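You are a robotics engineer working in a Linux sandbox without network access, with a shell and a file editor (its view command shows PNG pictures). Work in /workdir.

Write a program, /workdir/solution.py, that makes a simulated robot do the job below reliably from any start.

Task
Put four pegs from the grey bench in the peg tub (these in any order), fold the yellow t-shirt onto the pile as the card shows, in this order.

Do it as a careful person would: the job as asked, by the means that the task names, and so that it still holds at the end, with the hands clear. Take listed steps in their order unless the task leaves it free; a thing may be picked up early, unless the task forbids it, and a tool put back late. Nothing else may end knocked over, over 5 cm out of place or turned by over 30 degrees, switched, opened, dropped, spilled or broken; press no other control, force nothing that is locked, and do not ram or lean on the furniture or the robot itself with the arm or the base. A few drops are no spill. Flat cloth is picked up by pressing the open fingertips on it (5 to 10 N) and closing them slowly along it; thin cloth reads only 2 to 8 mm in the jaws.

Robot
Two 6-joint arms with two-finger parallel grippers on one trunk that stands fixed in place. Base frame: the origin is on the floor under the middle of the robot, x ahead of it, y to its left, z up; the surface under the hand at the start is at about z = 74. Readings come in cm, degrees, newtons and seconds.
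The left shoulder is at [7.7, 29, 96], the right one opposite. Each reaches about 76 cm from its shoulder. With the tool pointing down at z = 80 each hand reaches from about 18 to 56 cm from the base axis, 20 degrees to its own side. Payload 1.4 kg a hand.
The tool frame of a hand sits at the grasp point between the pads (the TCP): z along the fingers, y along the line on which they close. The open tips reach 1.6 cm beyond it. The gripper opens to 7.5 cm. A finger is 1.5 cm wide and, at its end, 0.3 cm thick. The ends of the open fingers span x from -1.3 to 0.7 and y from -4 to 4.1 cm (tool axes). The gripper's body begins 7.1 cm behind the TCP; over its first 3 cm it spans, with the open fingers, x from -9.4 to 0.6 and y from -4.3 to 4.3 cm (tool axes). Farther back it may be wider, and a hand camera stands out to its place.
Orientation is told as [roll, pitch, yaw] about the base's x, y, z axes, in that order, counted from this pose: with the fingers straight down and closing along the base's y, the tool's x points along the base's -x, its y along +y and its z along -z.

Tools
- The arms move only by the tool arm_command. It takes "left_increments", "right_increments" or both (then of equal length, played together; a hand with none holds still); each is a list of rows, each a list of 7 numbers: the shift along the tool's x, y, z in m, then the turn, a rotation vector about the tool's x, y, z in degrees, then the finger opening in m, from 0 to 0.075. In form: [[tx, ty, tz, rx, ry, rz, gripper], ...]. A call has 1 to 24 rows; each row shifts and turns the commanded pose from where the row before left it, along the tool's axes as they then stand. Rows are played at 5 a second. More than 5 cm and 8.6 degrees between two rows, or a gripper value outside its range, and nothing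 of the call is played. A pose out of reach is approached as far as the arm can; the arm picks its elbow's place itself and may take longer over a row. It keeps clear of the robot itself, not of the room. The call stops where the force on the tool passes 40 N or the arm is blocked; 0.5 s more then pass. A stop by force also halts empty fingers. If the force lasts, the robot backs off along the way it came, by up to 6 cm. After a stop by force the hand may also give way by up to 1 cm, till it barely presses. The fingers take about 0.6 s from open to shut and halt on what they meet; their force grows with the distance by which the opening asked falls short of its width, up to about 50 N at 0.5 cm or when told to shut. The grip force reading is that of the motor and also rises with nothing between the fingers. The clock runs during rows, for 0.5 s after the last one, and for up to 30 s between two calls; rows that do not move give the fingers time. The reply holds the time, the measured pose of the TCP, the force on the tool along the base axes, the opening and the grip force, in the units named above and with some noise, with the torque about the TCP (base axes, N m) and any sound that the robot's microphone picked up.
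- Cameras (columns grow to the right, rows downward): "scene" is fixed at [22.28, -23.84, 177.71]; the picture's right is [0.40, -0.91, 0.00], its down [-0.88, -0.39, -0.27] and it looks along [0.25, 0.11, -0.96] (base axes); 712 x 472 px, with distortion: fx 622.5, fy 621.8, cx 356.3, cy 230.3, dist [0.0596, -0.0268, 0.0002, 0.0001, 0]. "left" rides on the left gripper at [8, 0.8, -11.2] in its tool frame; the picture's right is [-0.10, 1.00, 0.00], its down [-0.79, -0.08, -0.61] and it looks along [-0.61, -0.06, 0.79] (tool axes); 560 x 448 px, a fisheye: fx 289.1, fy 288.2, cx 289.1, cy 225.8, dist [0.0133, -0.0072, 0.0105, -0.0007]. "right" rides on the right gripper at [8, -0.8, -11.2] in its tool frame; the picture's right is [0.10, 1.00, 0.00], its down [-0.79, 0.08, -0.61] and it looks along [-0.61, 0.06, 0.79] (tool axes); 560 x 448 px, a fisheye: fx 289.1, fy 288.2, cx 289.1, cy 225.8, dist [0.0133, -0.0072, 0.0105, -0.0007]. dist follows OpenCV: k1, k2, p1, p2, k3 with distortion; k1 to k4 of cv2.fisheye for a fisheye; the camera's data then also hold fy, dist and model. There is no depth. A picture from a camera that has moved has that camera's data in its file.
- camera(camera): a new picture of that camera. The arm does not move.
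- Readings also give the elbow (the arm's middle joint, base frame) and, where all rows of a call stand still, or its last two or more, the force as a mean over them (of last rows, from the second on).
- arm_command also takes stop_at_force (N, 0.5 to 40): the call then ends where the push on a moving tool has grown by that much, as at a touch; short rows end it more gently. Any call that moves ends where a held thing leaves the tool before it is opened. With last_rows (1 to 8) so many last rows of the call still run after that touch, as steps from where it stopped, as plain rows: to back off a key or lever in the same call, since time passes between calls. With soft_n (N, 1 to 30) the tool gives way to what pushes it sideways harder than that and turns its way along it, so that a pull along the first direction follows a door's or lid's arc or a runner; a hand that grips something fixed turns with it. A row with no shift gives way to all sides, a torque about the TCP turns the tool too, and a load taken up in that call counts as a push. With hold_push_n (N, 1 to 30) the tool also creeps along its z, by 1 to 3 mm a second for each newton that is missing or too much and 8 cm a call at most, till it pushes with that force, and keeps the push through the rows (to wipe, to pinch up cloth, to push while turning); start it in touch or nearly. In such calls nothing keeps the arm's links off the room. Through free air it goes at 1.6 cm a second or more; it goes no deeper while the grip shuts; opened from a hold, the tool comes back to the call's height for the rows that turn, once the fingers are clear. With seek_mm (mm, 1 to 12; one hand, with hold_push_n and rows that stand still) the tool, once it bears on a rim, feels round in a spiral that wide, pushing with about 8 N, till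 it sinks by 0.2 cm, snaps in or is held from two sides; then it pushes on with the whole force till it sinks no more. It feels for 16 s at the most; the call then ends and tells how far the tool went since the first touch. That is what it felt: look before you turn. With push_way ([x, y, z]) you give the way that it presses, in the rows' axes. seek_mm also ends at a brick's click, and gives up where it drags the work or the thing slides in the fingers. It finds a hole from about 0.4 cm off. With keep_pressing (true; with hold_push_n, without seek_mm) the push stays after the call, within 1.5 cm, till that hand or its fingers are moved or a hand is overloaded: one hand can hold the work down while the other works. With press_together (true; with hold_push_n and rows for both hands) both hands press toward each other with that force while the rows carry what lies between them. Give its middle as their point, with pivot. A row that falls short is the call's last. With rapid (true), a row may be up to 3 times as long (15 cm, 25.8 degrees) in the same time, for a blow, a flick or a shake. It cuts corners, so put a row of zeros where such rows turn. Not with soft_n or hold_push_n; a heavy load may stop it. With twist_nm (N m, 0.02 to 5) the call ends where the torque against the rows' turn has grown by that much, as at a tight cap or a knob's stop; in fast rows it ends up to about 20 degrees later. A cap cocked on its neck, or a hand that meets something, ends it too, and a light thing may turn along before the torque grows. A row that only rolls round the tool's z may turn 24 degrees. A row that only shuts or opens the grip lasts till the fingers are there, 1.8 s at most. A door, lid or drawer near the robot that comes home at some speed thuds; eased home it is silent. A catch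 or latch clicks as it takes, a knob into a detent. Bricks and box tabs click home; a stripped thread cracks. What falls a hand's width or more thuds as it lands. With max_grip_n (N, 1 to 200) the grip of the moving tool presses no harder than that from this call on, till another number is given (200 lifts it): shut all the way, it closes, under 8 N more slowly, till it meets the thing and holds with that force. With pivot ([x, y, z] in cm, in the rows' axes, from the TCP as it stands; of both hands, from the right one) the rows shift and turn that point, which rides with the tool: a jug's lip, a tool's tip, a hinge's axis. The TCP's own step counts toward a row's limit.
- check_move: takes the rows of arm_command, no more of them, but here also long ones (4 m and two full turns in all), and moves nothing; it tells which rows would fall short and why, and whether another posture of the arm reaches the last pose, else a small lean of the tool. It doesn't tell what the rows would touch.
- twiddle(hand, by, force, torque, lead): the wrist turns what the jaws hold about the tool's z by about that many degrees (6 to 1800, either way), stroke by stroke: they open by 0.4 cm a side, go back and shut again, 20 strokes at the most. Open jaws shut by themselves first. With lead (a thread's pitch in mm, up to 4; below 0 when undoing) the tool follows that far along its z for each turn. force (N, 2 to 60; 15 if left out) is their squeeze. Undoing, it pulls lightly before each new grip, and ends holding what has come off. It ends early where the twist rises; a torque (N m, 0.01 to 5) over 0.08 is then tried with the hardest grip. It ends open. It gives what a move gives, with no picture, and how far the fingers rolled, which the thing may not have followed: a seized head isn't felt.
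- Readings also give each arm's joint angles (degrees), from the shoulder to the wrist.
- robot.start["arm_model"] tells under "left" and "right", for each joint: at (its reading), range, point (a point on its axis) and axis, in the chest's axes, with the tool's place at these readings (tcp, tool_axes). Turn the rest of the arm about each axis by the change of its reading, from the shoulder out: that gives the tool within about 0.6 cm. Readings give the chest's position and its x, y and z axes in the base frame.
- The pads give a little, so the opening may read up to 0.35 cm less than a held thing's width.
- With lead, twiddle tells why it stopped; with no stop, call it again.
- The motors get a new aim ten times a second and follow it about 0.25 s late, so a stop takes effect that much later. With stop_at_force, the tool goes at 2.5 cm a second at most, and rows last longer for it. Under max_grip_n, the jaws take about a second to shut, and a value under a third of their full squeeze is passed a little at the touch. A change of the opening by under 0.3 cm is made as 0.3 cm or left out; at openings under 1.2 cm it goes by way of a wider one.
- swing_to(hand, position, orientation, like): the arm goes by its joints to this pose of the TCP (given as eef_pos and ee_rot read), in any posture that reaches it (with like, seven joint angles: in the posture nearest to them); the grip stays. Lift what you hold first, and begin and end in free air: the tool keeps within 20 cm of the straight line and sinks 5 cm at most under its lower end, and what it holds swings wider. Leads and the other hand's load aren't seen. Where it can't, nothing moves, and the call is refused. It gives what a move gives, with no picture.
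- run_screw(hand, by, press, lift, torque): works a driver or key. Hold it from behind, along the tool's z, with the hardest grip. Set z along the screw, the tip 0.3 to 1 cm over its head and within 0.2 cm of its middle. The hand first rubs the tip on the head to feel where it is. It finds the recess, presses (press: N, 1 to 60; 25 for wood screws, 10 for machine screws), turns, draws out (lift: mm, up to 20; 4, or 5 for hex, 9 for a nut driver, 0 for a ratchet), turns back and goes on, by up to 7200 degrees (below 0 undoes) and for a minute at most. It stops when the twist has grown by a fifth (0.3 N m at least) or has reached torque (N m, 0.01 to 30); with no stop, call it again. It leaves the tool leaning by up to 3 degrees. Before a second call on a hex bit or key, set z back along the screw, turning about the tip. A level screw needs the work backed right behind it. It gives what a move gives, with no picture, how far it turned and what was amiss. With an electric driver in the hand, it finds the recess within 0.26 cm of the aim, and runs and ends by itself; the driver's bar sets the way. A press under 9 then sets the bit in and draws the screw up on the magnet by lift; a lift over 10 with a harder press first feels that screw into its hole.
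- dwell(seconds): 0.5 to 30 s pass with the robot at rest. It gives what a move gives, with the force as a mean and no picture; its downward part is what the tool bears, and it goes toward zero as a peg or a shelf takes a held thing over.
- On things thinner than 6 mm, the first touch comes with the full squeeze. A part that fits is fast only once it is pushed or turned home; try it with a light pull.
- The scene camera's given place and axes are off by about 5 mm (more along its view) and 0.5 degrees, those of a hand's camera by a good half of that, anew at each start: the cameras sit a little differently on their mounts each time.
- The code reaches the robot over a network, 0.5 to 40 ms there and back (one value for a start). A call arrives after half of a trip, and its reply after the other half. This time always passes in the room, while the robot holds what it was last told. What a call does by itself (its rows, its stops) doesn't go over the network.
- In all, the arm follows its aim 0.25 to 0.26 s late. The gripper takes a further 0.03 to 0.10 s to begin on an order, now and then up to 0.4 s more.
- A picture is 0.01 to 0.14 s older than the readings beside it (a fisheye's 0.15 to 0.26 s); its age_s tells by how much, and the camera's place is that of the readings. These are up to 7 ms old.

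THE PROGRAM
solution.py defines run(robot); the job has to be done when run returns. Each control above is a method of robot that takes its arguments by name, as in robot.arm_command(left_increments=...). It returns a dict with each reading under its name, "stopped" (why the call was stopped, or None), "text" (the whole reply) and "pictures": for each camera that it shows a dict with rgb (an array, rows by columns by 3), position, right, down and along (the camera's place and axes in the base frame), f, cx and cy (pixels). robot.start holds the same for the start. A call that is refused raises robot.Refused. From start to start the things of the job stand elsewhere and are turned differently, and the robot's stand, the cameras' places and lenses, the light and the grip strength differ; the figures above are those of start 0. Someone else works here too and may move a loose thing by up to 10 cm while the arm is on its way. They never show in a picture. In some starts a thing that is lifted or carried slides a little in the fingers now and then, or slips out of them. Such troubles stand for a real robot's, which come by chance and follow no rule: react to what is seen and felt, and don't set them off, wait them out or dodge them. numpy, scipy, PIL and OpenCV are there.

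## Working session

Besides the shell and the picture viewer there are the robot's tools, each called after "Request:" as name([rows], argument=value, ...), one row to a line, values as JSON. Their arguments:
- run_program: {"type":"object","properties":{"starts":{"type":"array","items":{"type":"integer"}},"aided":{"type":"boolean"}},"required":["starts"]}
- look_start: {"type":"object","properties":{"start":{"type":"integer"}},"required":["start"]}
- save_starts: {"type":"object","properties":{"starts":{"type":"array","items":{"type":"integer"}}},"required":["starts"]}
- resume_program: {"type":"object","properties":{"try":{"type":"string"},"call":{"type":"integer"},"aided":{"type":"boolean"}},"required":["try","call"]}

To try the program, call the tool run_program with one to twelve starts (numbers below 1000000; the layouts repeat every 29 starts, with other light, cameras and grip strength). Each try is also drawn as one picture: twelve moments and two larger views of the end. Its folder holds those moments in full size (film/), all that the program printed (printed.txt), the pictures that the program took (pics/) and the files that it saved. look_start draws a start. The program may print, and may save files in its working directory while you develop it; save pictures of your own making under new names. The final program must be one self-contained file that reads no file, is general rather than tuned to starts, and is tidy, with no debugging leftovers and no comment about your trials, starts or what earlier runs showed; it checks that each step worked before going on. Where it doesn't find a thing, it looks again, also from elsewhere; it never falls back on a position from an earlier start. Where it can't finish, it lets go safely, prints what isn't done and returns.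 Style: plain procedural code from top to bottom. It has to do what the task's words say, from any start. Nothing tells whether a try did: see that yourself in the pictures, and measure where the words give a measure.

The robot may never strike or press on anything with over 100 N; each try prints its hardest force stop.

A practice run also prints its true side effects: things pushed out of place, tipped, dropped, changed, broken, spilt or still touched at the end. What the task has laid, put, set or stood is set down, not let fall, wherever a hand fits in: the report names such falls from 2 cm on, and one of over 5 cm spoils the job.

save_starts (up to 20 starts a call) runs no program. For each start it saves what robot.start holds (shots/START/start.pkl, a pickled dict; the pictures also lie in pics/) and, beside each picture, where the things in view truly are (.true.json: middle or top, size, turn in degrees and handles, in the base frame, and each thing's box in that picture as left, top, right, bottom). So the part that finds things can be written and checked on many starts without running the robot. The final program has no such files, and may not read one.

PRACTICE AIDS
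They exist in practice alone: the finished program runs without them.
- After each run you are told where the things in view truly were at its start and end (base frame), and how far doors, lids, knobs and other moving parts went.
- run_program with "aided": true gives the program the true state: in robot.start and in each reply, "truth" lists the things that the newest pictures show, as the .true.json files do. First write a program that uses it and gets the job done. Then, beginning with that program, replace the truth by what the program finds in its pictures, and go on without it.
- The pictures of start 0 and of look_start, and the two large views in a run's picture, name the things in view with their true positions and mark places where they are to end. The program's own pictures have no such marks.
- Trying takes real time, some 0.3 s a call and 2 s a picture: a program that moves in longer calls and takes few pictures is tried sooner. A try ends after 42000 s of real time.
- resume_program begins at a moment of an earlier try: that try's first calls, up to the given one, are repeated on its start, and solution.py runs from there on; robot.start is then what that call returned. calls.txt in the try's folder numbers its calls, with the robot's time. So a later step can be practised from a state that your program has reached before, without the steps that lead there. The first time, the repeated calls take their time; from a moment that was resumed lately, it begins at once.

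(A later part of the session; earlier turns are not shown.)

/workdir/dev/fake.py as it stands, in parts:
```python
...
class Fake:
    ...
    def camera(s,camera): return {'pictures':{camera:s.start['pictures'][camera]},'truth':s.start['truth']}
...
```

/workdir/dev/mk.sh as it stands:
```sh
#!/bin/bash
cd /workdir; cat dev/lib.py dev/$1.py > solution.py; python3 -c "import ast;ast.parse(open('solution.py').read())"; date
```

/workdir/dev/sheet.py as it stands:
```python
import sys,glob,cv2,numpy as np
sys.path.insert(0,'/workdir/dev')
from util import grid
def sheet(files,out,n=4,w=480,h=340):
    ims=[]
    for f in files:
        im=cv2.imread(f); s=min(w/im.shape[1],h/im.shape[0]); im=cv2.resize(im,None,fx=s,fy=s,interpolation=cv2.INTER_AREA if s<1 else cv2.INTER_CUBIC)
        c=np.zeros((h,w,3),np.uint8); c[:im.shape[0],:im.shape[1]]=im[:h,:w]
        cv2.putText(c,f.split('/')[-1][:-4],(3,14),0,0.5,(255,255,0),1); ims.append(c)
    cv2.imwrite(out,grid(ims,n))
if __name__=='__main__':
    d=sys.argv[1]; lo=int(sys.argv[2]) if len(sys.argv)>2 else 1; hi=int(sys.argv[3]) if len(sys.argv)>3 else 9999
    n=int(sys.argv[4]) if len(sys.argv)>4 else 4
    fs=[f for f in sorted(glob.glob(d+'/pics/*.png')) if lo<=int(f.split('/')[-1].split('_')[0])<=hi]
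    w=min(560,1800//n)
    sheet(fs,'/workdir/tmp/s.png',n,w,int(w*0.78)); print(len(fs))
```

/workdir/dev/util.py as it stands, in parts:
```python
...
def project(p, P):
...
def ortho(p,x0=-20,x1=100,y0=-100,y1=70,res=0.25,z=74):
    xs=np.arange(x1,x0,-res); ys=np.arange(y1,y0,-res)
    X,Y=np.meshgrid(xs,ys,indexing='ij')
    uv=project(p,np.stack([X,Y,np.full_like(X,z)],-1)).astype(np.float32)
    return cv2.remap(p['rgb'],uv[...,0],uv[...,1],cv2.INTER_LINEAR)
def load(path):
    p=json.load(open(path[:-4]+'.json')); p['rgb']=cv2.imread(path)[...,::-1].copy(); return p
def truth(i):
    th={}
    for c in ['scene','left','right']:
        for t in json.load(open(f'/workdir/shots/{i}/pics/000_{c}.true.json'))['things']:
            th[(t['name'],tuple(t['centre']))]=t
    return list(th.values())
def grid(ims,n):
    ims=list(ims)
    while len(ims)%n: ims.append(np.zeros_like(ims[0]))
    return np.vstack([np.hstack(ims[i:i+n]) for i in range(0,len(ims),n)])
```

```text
truly, at the start (base frame, cm): peg middle [39.5, -3.7, 74.8], turned -45.0 degrees; peg tub middle [59.6, 7.1, 76.3], turned 25.0 degrees; peg middle [34.8, 4.5, 74.8], turned -1.0 degrees; peg middle [43.5, 14.0, 74.8], turned 28.0 degrees; peg middle [33.0, 10.7, 74.8], turned 17.0 degrees; yellow t-shirt middle [53.1, -33.8, 76.2], its own corners (two of the hem, then the upper outer ends) [[49.2, -37.7, 74.3], [53.3, -33.1, 74.2], [58.3, -38.5, 74.1], [45.1, -24.5, 74.2]], the middle of its top edge [56.2, -29.0, 74.2], 22% lying open
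truly, at the end (base frame, cm): peg middle [60.0, 5.7, 75.2], turned -15.0 degrees; peg tub middle [60.0, 6.9, 76.3], turned 25.0 degrees; peg middle [60.5, 7.7, 75.2], turned -21.0 degrees; peg middle [59.5, 5.9, 76.8], turned -16.0 degrees; peg middle [60.8, 7.6, 76.8], turned -21.0 degrees; yellow t-shirt middle [41.3, -20.4, 75.9], its own corners (two of the hem, then the upper outer ends) [[42.7, -5.4, 75.6], [44.4, -4.7, 74.2], [35.3, -10.3, 75.4], [36.9, -29.5, 74.1]], the middle of its top edge [36.6, -33.7, 75.9], 33% lying open
 err [0.  0.  0.3] [ 0.1 -0.1 -0.3] F [-11.6, 4.0, 2.5] w 1.51 50.1 | [[[49.2,-37.7,74.3],[53.3,-33.1,74.2],[58.3,-38.5,74.1],[45.1,-24.5,74.2]],[56.2,-29.0,74.2]] 80.5 0.22
[([60.0, 5.7, 75.2], -15.0, 0), ([60.5, 7.7, 75.2], -21.0, 0), ([59.5, 5.9, 76.8], -16.0, 0), ([60.8, 7.6, 76.8], -21.0, 0)]
touch left [37.95  9.98 75.58] tilt 0 F [-2.0, 2.0, 7.5] err [ 0.3 -0.  -0. ]
touch left [37.97  9.98 75.49] tilt 0 F [-1.2, 1.0, 6.2] err [-0.2  0.3  0.3]
touch left [ 4.498e+01 -2.000e-02  7.570e+01] tilt 4 F [-7.0, 4.2, 5.1] err [ 0.3  0.1 -0.2]
touch left [ 4.495e+01 -4.000e-02  7.564e+01] tilt 0 F [3.1, -1.8, 5.0] err [0.1 0.2 0.2]
touch right [37.89  5.09 75.72] tilt 0 F [-0.3, 0.2, 7.6] err [-0.2 -0.1 -0.1]
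touch right [37.99  5.03 75.49] tilt 0 F [1.3, 2.2, 5.9] err [-0.2  0.1  0.3]
touch right [45.94  3.11 75.45] tilt 10 F [-0.9, -1.5, 2.3] err [-0.2 -0.1 -0.2]
touch right [46.    3.   75.49] tilt 2 F [0.2, 0.0, 3.5] err [-0.2 -0.   0.1]
down     t=170.0 real=158 r [60.7, -28.33, 75.97] err [0.  0.1 0.4] [-0.3  0.1 -0.4] F [-3.7, 0.4, 3.0] w 4.0 0.1 | [[[49.2,-37.7,74.3],[53.3,-33.1,74.2],[58.3,-38.5,74.1],[45.1,-24.5,74.1]],[56.3,-28.8,74.2]] 80.4 0.22
shut     t=171.0 real=169 r [60.62, -28.42, 75.7] err [-0.   0.   0.2] [-0.2  0.2 -0.3] F [1.0, -0.2, 1.8] w 0.22 50.4 | [[[49.2,-37.7,74.3],[53.3,-33.1,74.2],[58.3,-38.5,74.1],[45.0,-24.5,74.1]],[56.3,-28.4,74.2]] 80.3 0.22
high     t=176.2 real=255 r [41.9, -0.01, 130.53] err [-0.1 -0.  -0.5] [-0.4  0.9  0.2] F [-1.0, -0.4, -2.8] w 0.22 49.9 | [[[42.4,2.9,89.9],[45.6,1.4,85.8],[35.6,6.4,102.8],[39.1,-4.6,114.7]],[38.0,2.9,127.2]] 133.4 0.11
laid     t=180.2 real=320 r [40.03, -38.01, 79.07] err [-0.2 -0.   0.1] [ 0.1  0.1 -0.3] F [-4.4, 1.2, 0.6] w 0.22 49.8 | [[[42.7,-5.4,75.6],[44.4,-4.7,74.2],[35.2,-10.3,75.4],[36.9,-29.5,74.1]],[36.9,-33.9,77.6]] 79.5 0.32
free     t=183.0 real=342 r [36.1, -29.96, 98.03] err [0.1 0.  0. ] [-0.1 -0.1 -0.2] F [3.2, -0.2, -1.0] w 5.0 0.0 | [[[42.7,-5.4,75.6],[44.4,-4.7,74.2],[35.3,-10.3,75.4],[36.9,-29.5,74.1]],[36.6,-33.7,75.9]] 79.2 0.33
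wait     t=184.6 real=345 r [36.09, -29.95, 98.05] err [0.1 0.1 0. ] [-0.2 -0.1 -0.3] F [3.7, 0.2, 1.5] w 5.0 0.1 | [[[42.7,-5.4,75.6],[44.4,-4.7,74.2],[35.3,-10.3,75.4],[36.9,-29.5,74.1]],[36.6,-33.7,75.9]] 79.2 0.33
wait     t=186.1 real=346 r [36.08, -29.95, 98.05] err [0.1 0.1 0. ] [-0.2 -0.1 -0.3] F [3.0, 0.5, 0.4] w 5.0 0.1 | [[[42.7,-5.4,75.6],[44.4,-4.7,74.2],[35.3,-10.3,75.4],[36.9,-29.5,74.1]],[36.6,-33.7,75.9]] 79.2 0.33

start 2: the program ran to its end; ended at 182 s after 152 calls; force stops 3, the hardest at 110 N; side effects: none; picture: runs/007_start2/film.png
truly, at the start (base frame, cm): peg middle [31.3, -7.6, 74.8], turned 25.0 degrees; peg tub middle [55.0, 8.1, 76.3], turned -20.0 degrees; peg middle [31.5, 12.8, 74.8], turned 35.0 degrees; peg middle [31.4, 0.2, 74.8], turned 31.0 degrees; peg middle [41.6, 7.3, 74.8], turned -37.0 degrees; yellow t-shirt middle [50.2, -29.7, 76.2], its own corners (two of the hem, then the upper outer ends) [[46.2, -33.6, 74.3], [50.4, -29.0, 74.2], [55.3, -34.5, 74.1], [42.3, -20.3, 74.2]], the middle of its top edge [53.4, -24.9, 74.2], 22% lying open
truly, at the end (base frame, cm): peg middle [46.8, 7.4, 74.8], turned -63.0 degrees; peg tub middle [59.5, 5.4, 76.3], turned -9.0 degrees; peg middle [49.2, 10.8, 74.8], turned -19.0 degrees; peg middle [31.6, 5.6, 74.8], turned -38.0 degrees; peg middle [31.4, 12.8, 74.8], turned 35.0 degrees; yellow t-shirt middle [44.4, -27.9, 76.3], its own corners (two of the hem, then the upper outer ends) [[42.0, -33.0, 74.7], [44.8, -33.3, 74.1], [50.7, -16.8, 74.1], [36.7, -29.2, 74.1]], the middle of its top edge [42.2, -18.8, 74.1], 26% lying open; folded green t-shirt middle [49.1, -63.8, 77.1], turned -103.0 degrees; folded blue t-shirt middle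 [48.7, -64.8, 75.0], turned -106.0 degrees; folding card middle [79.1, -30.3, 87.3], turned -94.0 degrees
8, 7.4, 74.8], -64.0, 180), ([49.2, 10.8, 74.8], -19.0, 0), ([41.6, 7.3, 74.8], -37.0, 0), ([31.4, 12.8, 74.8], 35.0, 0)]
touch left [38.4   9.84 75.6 ] tilt 0 F [5.0, -3.6, 5.8] err [-0.  -0.9 -0.3]
touch left [38.19  9.81 75.96] tilt 0 F [-1.0, 2.2, 11.8] err [ 0.9 -0.  -0.3]
touch left [44.71 -0.09 75.97] tilt 4 F [-9.6, 6.1, 5.7] err [ 0.1 -0.  -0.4]
   STOP stopped in row 2 (left hand): the force on the tool passed its limit at 40 N (the readings are from after the stop); the commanded pose is now the measured one
touch left [45.33 -0.26 75.48] tilt 0 F [7.2, -5.7, -2.5] err [ 7.6 -9.  76.6]
touch right [38.1   4.77 75.68] tilt 0 F [5.6, 7.5, 13.3] err [-0.1  0.1  0.2]
touch right [38.28  4.65 75.66] tilt 0 F [0.0, 0.3, 12.0] err [-0.2  0.5  0.5]
touch right [46.14  2.75 75.68] tilt 10 F [-6.4, -4.9, 13.1] err [-0.3  0.2  0.1]
touch right [46.26  2.49 76.78] tilt 2 F [-5.8, -0.7, 24.2] err [-0.3  1.5  0.3]
down     t=166.1 real=153 r [41.99, -22.14, 75.93] err [ 0.  -0.3  0.3] [ 0.   0.4 -0. ] F [-4.1, -0.7, 14.1] w 3.5 0.0 | [[[46.2,-33.6,74.3],[50.4,-29.0,74.2],[55.3,-34.5,74.1],[42.3,-20.3,74.1]],[53.4,-24.9,74.2]] 80.5 0.22
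shut     t=167.6 real=198 r [41.71, -22.65, 75.88] err [-0.2 -0.8  0.3] [ 1.6  0.7 -0.1] F [2.9, -2.7, 13.7] w 0.19 59.7 | [[[46.2,-33.5,74.2],[50.4,-29.0,74.2],[55.3,-34.5,74.1],[41.9,-21.4,74.9]],[53.4,-24.9,74.2]] 80.5 0.21
high     t=172.7 real=314 r [42.25, -0.09, 130.09] err [ 0.2 -0.1 -0.9] [0.4 1.2 0.7] F [-2.3, -1.3, -3.7] w 0.15 59.8 | [[[44.3,-2.6,120.1],[48.4,-2.2,113.1],[50.7,5.9,104.0],[40.7,-1.6,113.3]],[44.0,4.8,108.0]] 135.0 0.13
laid     t=176.7 real=387 r [40.16, -38.09, 79.02] err [-0.  -0.1  0. ] [ 0.   0.1 -0.5] F [-3.9, 0.3, 1.8] w 0.15 60.2 | [[[42.0,-33.0,74.7],[44.8,-33.3,74.1],[50.7,-16.8,74.1],[36.8,-29.3,74.1]],[42.2,-18.9,74.2]] 81.3 0.25
free     t=179.3 real=411 r [36.17, -30.15, 97.64] err [ 0.2 -0.1 -0.4] [-0.1 -0.   0.3] F [4.5, 0.7, 1.1] w 5.02 0.1 | [[[42.0,-33.0,74.7],[44.8,-33.3,74.1],[50.7,-16.8,74.1],[36.7,-29.2,74.1]],[42.2,-18.8,74.1]] 81.8 0.26
wait     t=180.9 real=416 r [36.16, -30.15, 97.66] err [ 0.2 -0.1 -0.3] [-0.  -0.   0.3] F [3.9, 0.4, 0.8] w 5.02 0.1 | [[[42.0,-33.0,74.7],[44.8,-33.3,74.1],[50.7,-16.8,74.1],[36.7,-29.2,74.1]],[42.2,-18.8,74.1]] 81.8 0.26
wait     t=182.4 real=416 r [36.15, -30.15, 97.66] err [ 0.1 -0.1 -0.3] [-0.  -0.   0.3] F [3.2, 0.2, 1.3] w 5.02 0.1 | [[[42.0,-33.0,74.7],[44.8,-33.3,74.1],[50.7,-16.8,74.1],[36.7,-29.2,74.1]],[42.2,-18.8,74.1]] 81.8 0.26

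start 8: the program ran to its end; ended at 178 s after 152 calls; force stops 0; side effects: none; picture: runs/007_start8/film.png
truly, at the start (base frame, cm): peg middle [33.7, 15.3, 74.8], turned -19.0 degrees; peg tub middle [47.2, 23.9, 76.3], turned -98.0 degrees; peg middle [29.9, 22.8, 74.8], turned 20.0 degrees; peg middle [33.5, 6.6, 74.8], turned -5.0 degrees; peg middle [48.0, 9.2, 74.8], turned 145.0 degrees; yellow t-shirt middle [47.5, -21.9, 76.2], its own corners (two of the hem, then the upper outer ends) [[42.7, -24.7, 74.3], [47.8, -21.3, 74.2], [51.3, -27.7, 74.1], [42.0, -10.9, 74.2]], the middle of its top edge [51.7, -18.0, 74.2], 22% lying open
truly, at the end (base frame, cm): peg middle [47.4, 23.0, 75.2], turned -5.0 degrees; peg tub middle [47.2, 23.9, 76.3], turned -98.0 degrees; peg middle [46.7, 25.0, 75.2], turned -7.0 degrees; peg middle [46.9, 22.9, 76.8], turned -10.0 degrees; peg middle [47.5, 25.2, 76.8], turned 171.0 degrees; yellow t-shirt middle [41.8, -23.3, 75.9], its own corners (two of the hem, then the upper outer ends) [[37.1, -23.7, 76.4], [43.9, -10.5, 74.2], [48.1, -16.9, 74.1], [37.5, -27.2, 74.1]], the middle of its top edge [42.8, -12.9, 77.3], 27% lying open; folded green t-shirt middle [47.1, -53.1, 77.1], turned -106.0 degrees; folded blue t-shirt middle [46.7, -53.9, 75.0], turned -108.0 degrees
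 [-0.1  0.1  0.3] [-0.   0.1  0.3] F [-6.5, 1.9, 1.0] w 1.51 51.9 | [[[42.7,-24.7,74.3],[47.8,-21.3,74.2],[51.3,-27.7,74.1],[42.0,-10.9,74.2]],[51.7,-18.0,74.2]] 80.5 0.22
[([47.4, 23.0, 75.2], -5.0, 0), ([46.7, 25.0, 75.2], -7.0, 0), ([46.9, 22.9, 76.8], -10.0, 0), ([47.5, 25.2, 76.8], 171.0, 0)]
touch left [37.88  9.95 75.62] tilt 0 F [-4.0, 2.7, 6.5] err [ 0.4 -0.1  0.1]
touch left [38.03  9.96 75.51] tilt 0 F [-2.7, 2.1, 9.3] err [ 0.1  0.2 -0. ]
touch left [44.88 -0.15 75.74] tilt 4 F [6.2, -4.4, 7.8] err [ 0.2 -0.2  0.1]
touch left [44.89 -0.11 75.61] tilt 0 F [5.8, -2.7, 5.8] err [0.1 0.4 0.1]
touch right [38.01  5.08 75.71] tilt 0 F [7.6, 8.3, 7.0] err [-0.2  0.2 -0.1]
touch right [38.13  4.95 75.76] tilt 0 F [-0.9, 0.1, 8.9] err [-0.3  0.3  0.1]
touch right [46.01  3.09 75.83] tilt 10 F [6.8, 6.2, 9.1] err [-0.2  0.  -0.2]
touch right [45.95  3.01 75.74] tilt 2 F [-7.6, -7.3, 5.9] err [-0.2 -0.1  0. ]
down     t=161.7 real=147 r [39.04, -14.42, 76.04] err [-0.  -0.1  0.4] [-0.1 -0.   0.1] F [-1.8, -0.4, 11.4] w 4.98 0.0 | [[[42.7,-24.7,74.3],[47.8,-21.3,74.2],[51.3,-27.7,74.1],[42.0,-10.9,74.2]],[51.7,-18.0,74.2]] 80.5 0.22
shut     t=163.2 real=179 r [39.53, -14.72, 76.03] err [ 0.5 -0.4  0.4] [ 1.6  0.4 -0.4] F [4.5, 1.9, 9.6] w 0.29 52.5 | [[[42.3,-24.8,74.3],[47.7,-21.2,74.2],[51.3,-27.7,74.1],[40.9,-10.6,74.1]],[51.4,-17.9,74.2]] 80.3 0.23
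high     t=168.5 real=265 r [41.87, 0.04, 130.4] err [-0.1  0.  -0.6] [-0.5  0.6 -0.3] F [-1.4, -2.2, -5.1] w 0.27 52.6 | [[[42.9,5.7,113.3],[46.1,1.6,97.0],[50.3,-4.2,91.6],[41.0,-0.3,114.1]],[49.0,6.4,104.8]] 131.0 0.12
laid     t=172.4 real=344 r [40.22, -38.15, 79.11] err [ 0.  -0.1  0.1] [-0.3  0.  -0.5] F [-3.8, 2.1, 2.2] w 0.27 52.0 | [[[37.4,-23.8,76.5],[43.9,-10.5,74.2],[48.1,-16.9,74.1],[37.5,-27.2,74.1]],[43.5,-12.9,77.8]] 79.4 0.26
free     t=175.1 real=375 r [36.35, -30.04, 97.78] err [ 0.4 -0.  -0.2] [-0.1  0.  -0.2] F [2.5, 0.1, -1.6] w 4.98 0.1 | [[[37.1,-23.7,76.4],[43.9,-10.5,74.2],[48.1,-16.9,74.1],[37.5,-27.2,74.1]],[42.8,-12.9,77.3]] 79.2 0.27
wait     t=176.6 real=377 r [36.33, -30.03, 97.86] err [ 0.3 -0.  -0.1] [-0.2 -0.1 -0.2] F [3.7, -0.1, 1.1] w 4.98 0.1 | [[[37.1,-23.7,76.4],[43.9,-10.5,74.2],[48.1,-16.9,74.1],[37.5,-27.2,74.1]],[42.8,-12.9,77.3]] 79.2 0.27
wait     t=178.1 real=378 r [36.33, -30.03, 97.86] err [ 0.3 -0.  -0.1] [-0.2 -0.1 -0.2] F [3.0, -0.2, -0.3] w 4.98 0.1 | [[[37.1,-23.7,76.4],[43.9,-10.5,74.2],[48.1,-16.9,74.1],[37.5,-27.2,74.1]],[42.8,-12.9,77.3]] 79.2 0.27
```

```bash
cd /workdir
python3 - <<'EOF'
import sys,glob; sys.path.insert(0,'dev')
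from util import *
ims=[]
for st in [14,12,13,15,18,24,25,26,6,0,2,8]:
    d=f'runs/007_start{st}/pics/'
    f=sorted(glob.glob(d+'*left.png'))[-1]; im=cv2.imread(f)
    im=np.rot90(im[:300],-1 )
    im=cv2.resize(im,None,fx=1,fy=1).copy(); cv2.putText(im,str(st),(5,25),0,1,(255,255,0),2); ims.append(im)
cv2.imwrite('tmp/s.png',grid(ims,6))
ims=[]
for st in [14,12,13,15,18,24,25,26,6,0,2,8]:
    d=f'runs/007_start{st}/pics/'
    f=sorted(glob.glob(d+'*right.png'))[-1]; p=load(f)
    im=ortho(p,22,62,-45,15,0.14,75)[...,::-1].copy(); cv2.putText(im,str(st),(5,25),0,1,(255,255,0),2); ims.append(im)
cv2.imwrite('tmp/s2.png',grid(ims,4))
EOF
```

```text
(no output)
```

View /workdir/tmp/s.png

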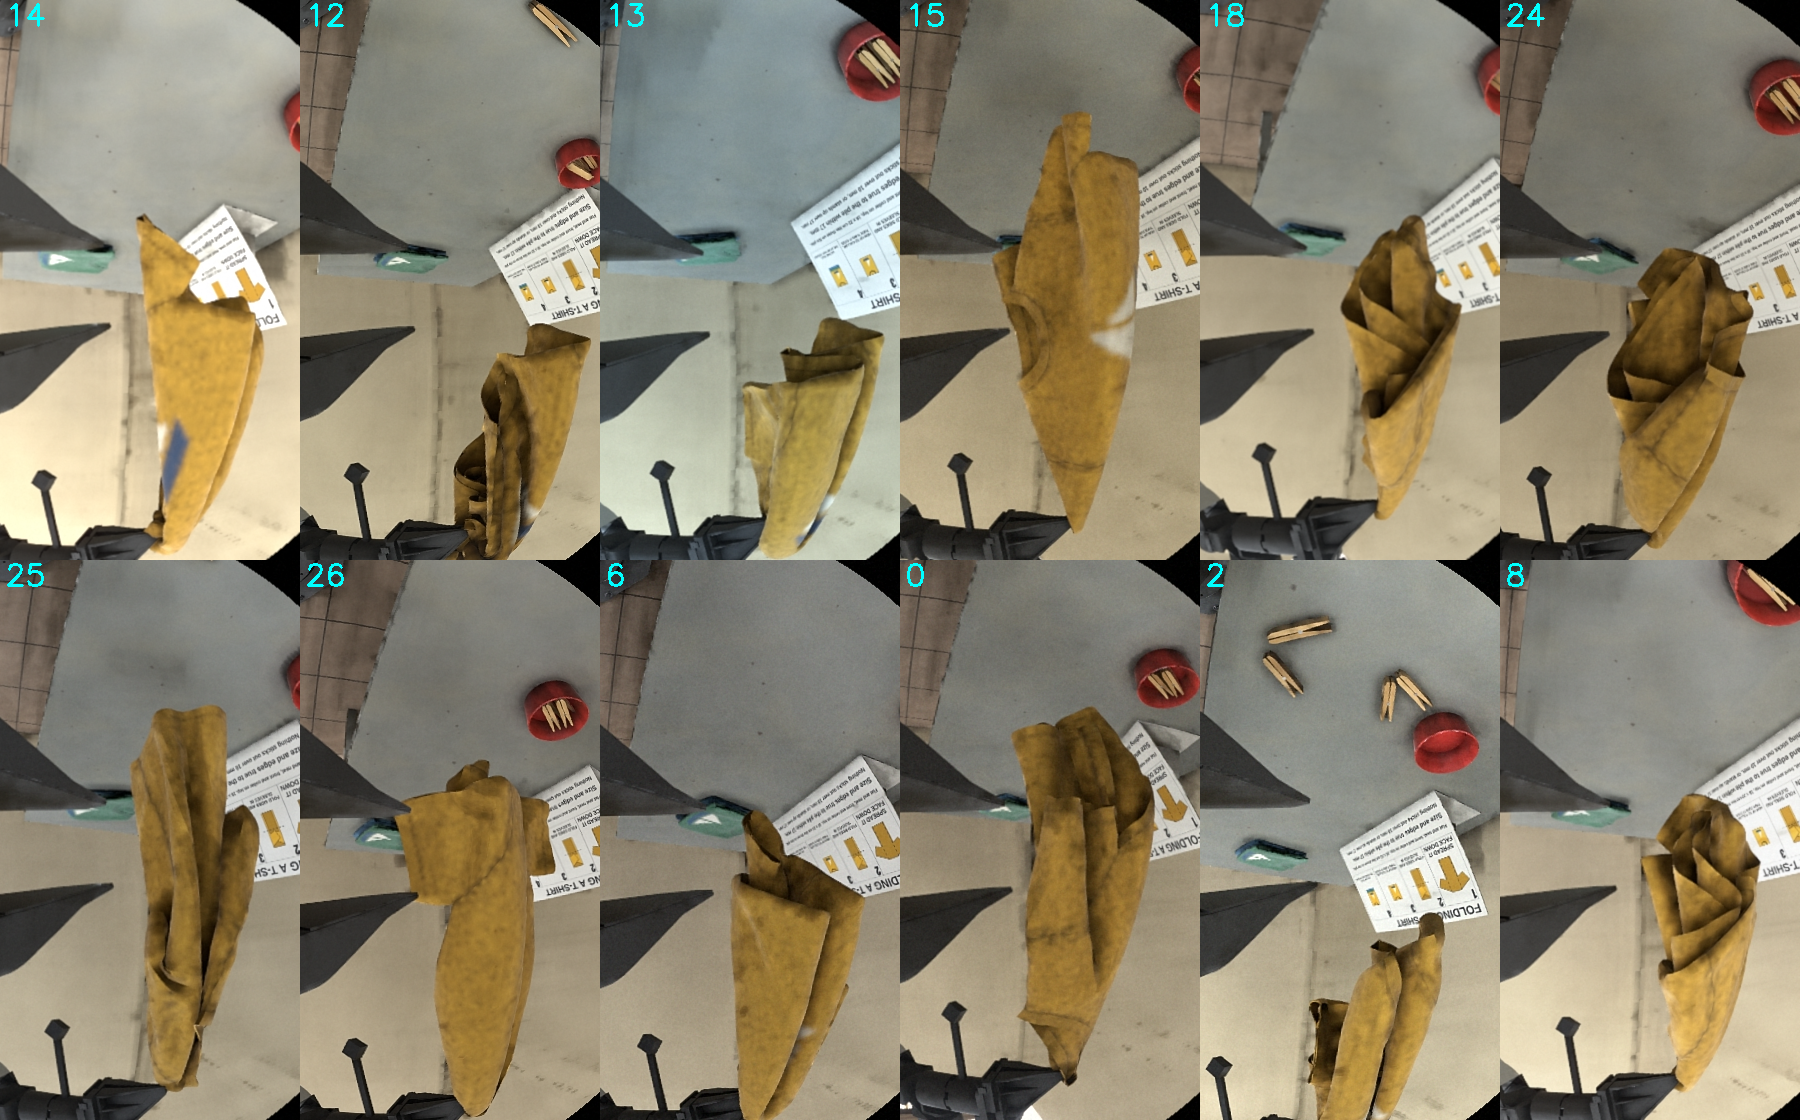

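View /workdir/tmp/s2.png

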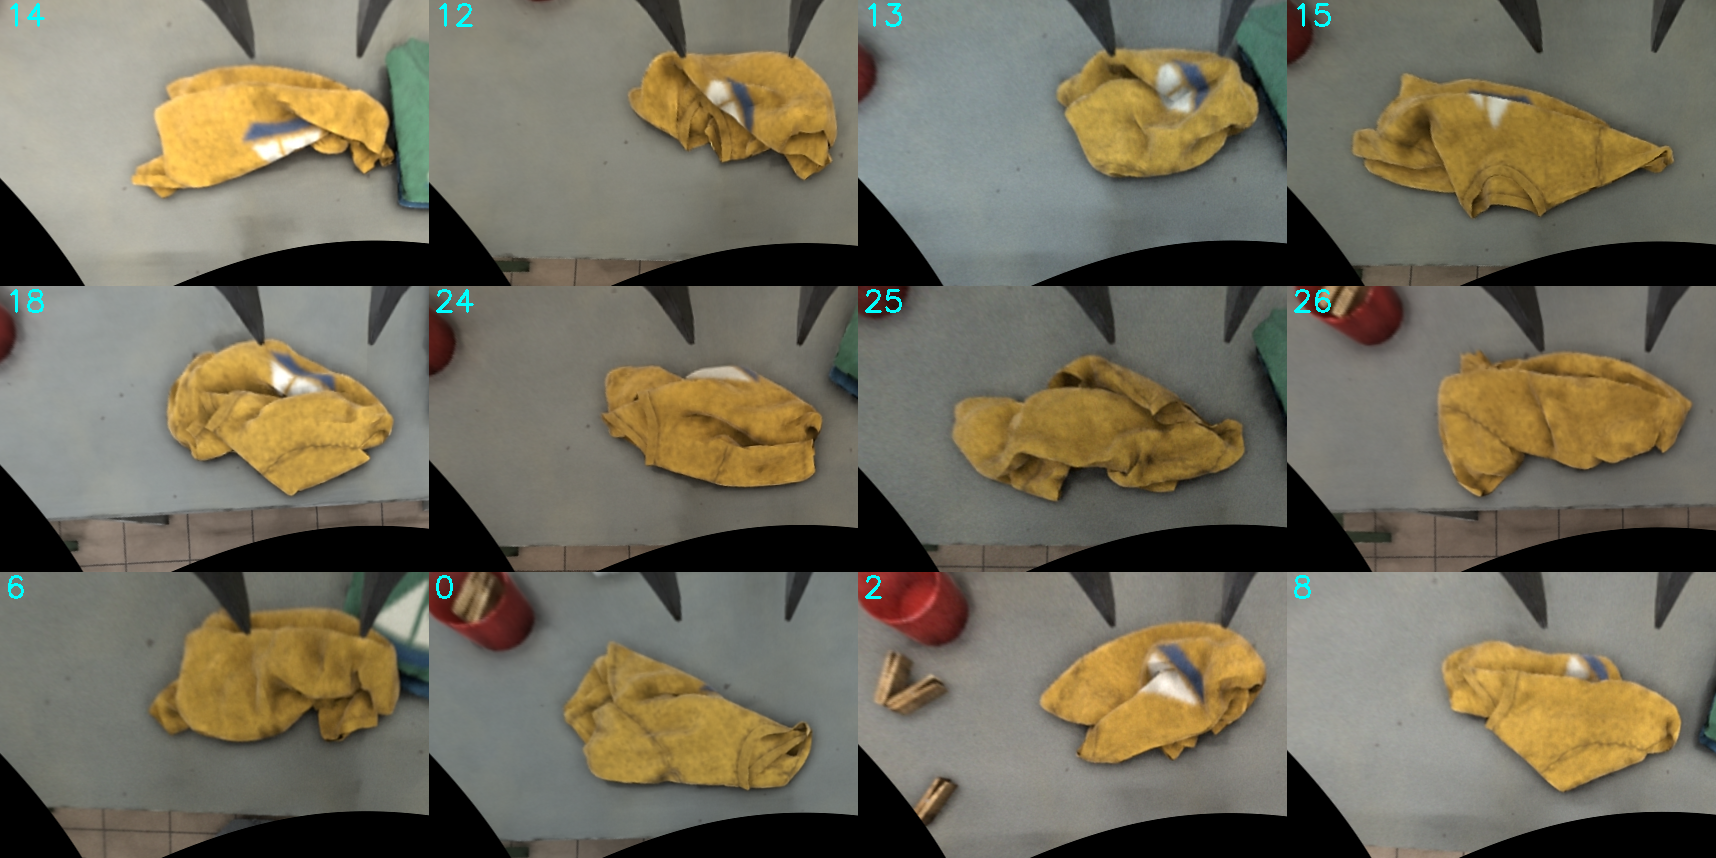

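```bash
cd /workdir; ls runs/007_start14/pics | grep png | head -30 | tr '\n' ' '; grep -c . runs/007_start14/calls.txt; cat > dev/cal1.py <<'EOF'
import sys,glob; sys.path.insert(0,'dev')
from util import *
from lib import *
data=[]; ims=[]
for st in [14,12,13,15,18,24,25,26,6,0,2,8]:
    d=f'runs/007_start{st}/'
    cal=[l.split()[1] for l in open(d+'printed.txt') if l.startswith('cal')]
    fs=[f for f in sorted(glob.glob(d+'pics/*.png')) if 'scene' not in f]
    fs=fs[:2]+fs[2:2+len(cal)]
    P=np.array([t['centre'] for t in truth(st) if t['name']=='peg']); P[:,2]=75.0
    for f in fs:
        p=load(f); h='left' if 'left' in f else 'right'
        im=cv2.GaussianBlur(p['rgb'],(0,0),0.8).astype(np.float32)+4
        uv=project(p,P)
        g=project(p,np.array([[*(P[:,:2].mean(0)+[a,b]),74] for a in range(0,12,2) for b in range(-8,9,2)])).astype(int)
        g=g[(g[:,0]>0)&(g[:,0]<560)&(g[:,1]>0)&(g[:,1]<448)]
        if len(g)<5: continue
        c=im[g[:,1],g[:,0]]; c=c[c.sum(1)>=np.median(c.sum(1))]; ref=np.median(c,0); n=np.log(im/ref)
        m=((n[...,0]-n[...,2]>0.28)&(n[...,0]-n[...,1]<0.5)&(n[...,0]>-0.7)).astype(np.uint8)
        m=cv2.morphologyEx(m,cv2.MORPH_CLOSE,np.ones((3,3)))
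        k,lab,stt,cen=cv2.connectedComponentsWithStats(m)
        obs=[]
        for q,u in zip(P,uv):
            if not(15<u[0]<545 and 15<u[1]<330): continue
            dist=np.linalg.norm(q-p['position']); ex=(289/dist)**2*7.6*1.9
            c=[(np.linalg.norm(cen[j]-u),j) for j in range(1,k) if 0.55*ex<stt[j,4]<1.7*ex and stt[j,0]>0 and stt[j,1]>0]
            if c and min(c)[0]<28: obs.append((q,cen[min(c)[1]]))
        if st==12 and len(ims)<18:
            o=p['rgb'][...,::-1].copy()
            for u in uv: cv2.circle(o,tuple(u.astype(int)),3,(255,0,255),-1)
            for q,c in obs: cv2.circle(o,tuple(c.astype(int)),3,(255,0,0),-1)
            ims.append(cv2.resize(o[:330],None,fx=.55,fy=.55))
        p.pop('rgb'); data.append((st,h,f,p,obs))
pickle.dump(data,open('tmp/cal.pkl','wb')); cv2.imwrite('tmp/s.png',grid(ims,6))
print(len(data),sum(len(d[4]) for d in data))
EOF
python3 dev/cal1.py
```

```text
000_left.png 000_right.png 000_scene.png 002_scene.png 004_left.png 006_left.png 008_left.png 011_left.png 013_left.png 016_left.png 018_left.png 021_left.png 025_right.png 027_right.png 029_right.png 031_right.png 034_right.png 036_right.png 039_right.png 041_right.png 045_left.png 047_left.png 051_left.png 054_left.png 058_left.png 060_left.png 062_left.png 064_left.png 068_left.png 071_left.png 152
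214 686
```

View /workdir/tmp/s.png

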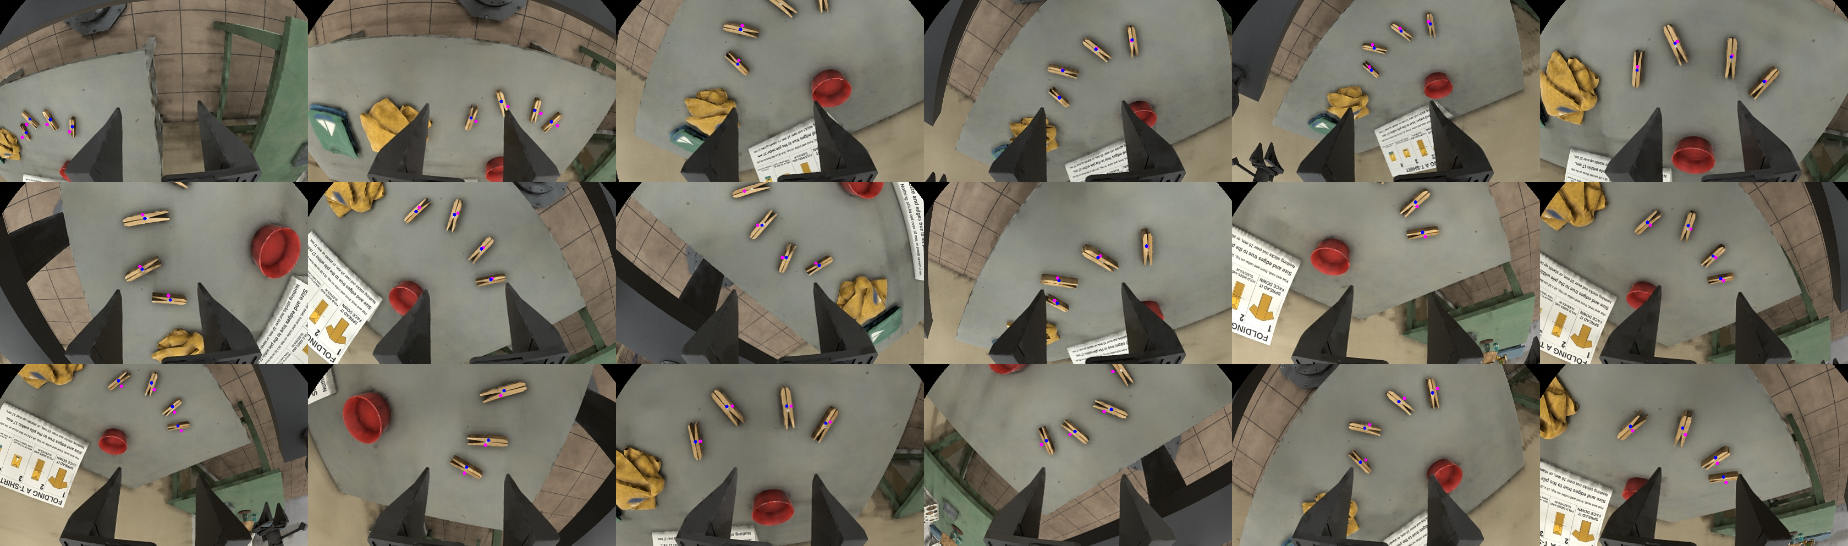

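```bash
cd /workdir && ls -la . dev runs tmp | head -100
```

```text
.:
total 48
drwxr-xr-x  8 agent agent  4096 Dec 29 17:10 .
drwxr-xr-x 22 root  root   4096 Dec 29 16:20 ..
drwxr-xr-x  2 agent agent  4096 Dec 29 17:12 dev
drwxr-xr-x  2 agent agent  4096 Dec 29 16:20 pics
drwxr-xr-x 21 agent agent  4096 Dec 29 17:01 runs
drwxr-xr-x 31 agent agent  4096 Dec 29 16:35 shots
-rw-r--r--  1 agent agent 10066 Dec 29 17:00 solution.py
drwxr-xr-x  3 agent agent  4096 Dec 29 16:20 start0
drwxr-xr-x  2 agent agent  4096 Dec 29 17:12 tmp

dev:
total 60
drwxr-xr-x 2 agent agent 4096 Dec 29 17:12 .
drwxr-xr-x 8 agent agent 4096 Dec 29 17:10 ..
-rw-r--r-- 1 agent agent 1962 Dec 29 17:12 cal1.py
-rw-r--r-- 1 agent agent  606 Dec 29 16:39 e1.py
-rw-r--r-- 1 agent agent  736 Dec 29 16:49 e2.py
-rw-r--r-- 1 agent agent 3284 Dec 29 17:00 e3.py
-rw-r--r-- 1 agent agent 1849 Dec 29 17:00 fake.py
-rw-r--r-- 1 agent agent  674 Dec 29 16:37 lay.py
-rw-r--r-- 1 agent agent 6782 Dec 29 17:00 lib.py
-rwxr-xr-x 1 agent agent  133 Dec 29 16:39 mk.sh
-rw-r--r-- 1 agent agent  887 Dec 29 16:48 sheet.py
-rw-r--r-- 1 agent agent  648 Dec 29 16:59 tk.py
-rw-r--r-- 1 agent agent 1485 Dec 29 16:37 util.py
-rw-r--r-- 1 agent agent  733 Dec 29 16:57 v1.py

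runs:
total 84
drwxr-xr-x 21 agent agent 4096 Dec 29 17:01 .
drwxr-xr-x  8 agent agent 4096 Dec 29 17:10 ..
drwxr-xr-x  3 agent agent 4096 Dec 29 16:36 003_start28
drwxr-xr-x  4 agent agent 4096 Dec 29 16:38 004_start14
drwxr-xr-x  4 agent agent 4096 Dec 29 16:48 005_start14
drwxr-xr-x  4 agent agent 4096 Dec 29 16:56 006_start13
drwxr-xr-x  4 agent agent 4096 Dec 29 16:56 006_start14
drwxr-xr-x  4 agent agent 4096 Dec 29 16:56 006_start2
drwxr-xr-x  4 agent agent 4096 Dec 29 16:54 006_start8
drwxr-xr-x  4 agent agent 4096 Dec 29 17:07 007_start0
drwxr-xr-x  4 agent agent 4096 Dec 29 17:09 007_start12
drwxr-xr-x  4 agent agent 4096 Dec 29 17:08 007_start13
drwxr-xr-x  4 agent agent 4096 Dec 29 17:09 007_start14
drwxr-xr-x  4 agent agent 4096 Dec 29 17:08 007_start15
drwxr-xr-x  4 agent agent 4096 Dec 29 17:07 007_start18
drwxr-xr-x  4 agent agent 4096 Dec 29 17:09 007_start2
drwxr-xr-x  4 agent agent 4096 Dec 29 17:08 007_start24
drwxr-xr-x  4 agent agent 4096 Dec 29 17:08 007_start25
drwxr-xr-x  4 agent agent 4096 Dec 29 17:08 007_start26
drwxr-xr-x  4 agent agent 4096 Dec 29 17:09 007_start6
drwxr-xr-x  4 agent agent 4096 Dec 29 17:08 007_start8

tmp:
total 21684
drwxr-xr-x 2 agent agent    4096 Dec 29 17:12 .
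drwxr-xr-x 8 agent agent    4096 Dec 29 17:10 ..
-rw-r--r-- 1 agent agent 4651309 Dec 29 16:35 all0.png
-rw-r--r-- 1 agent agent 4457039 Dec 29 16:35 all1.png
-rw-r--r-- 1 agent agent 1990387 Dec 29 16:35 all2.png
-rw-r--r-- 1 agent agent  143960 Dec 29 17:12 cal.pkl
-rw-r--r-- 1 agent agent 2071313 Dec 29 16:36 card.png
-rw-r--r-- 1 agent agent 3174174 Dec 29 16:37 lay0.png
-rw-r--r-- 1 agent agent 2529756 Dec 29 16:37 lay1.png
-rw-r--r-- 1 agent agent 1532834 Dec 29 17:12 s.png
-rw-r--r-- 1 agent agent 1629868 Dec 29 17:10 s2.png
```

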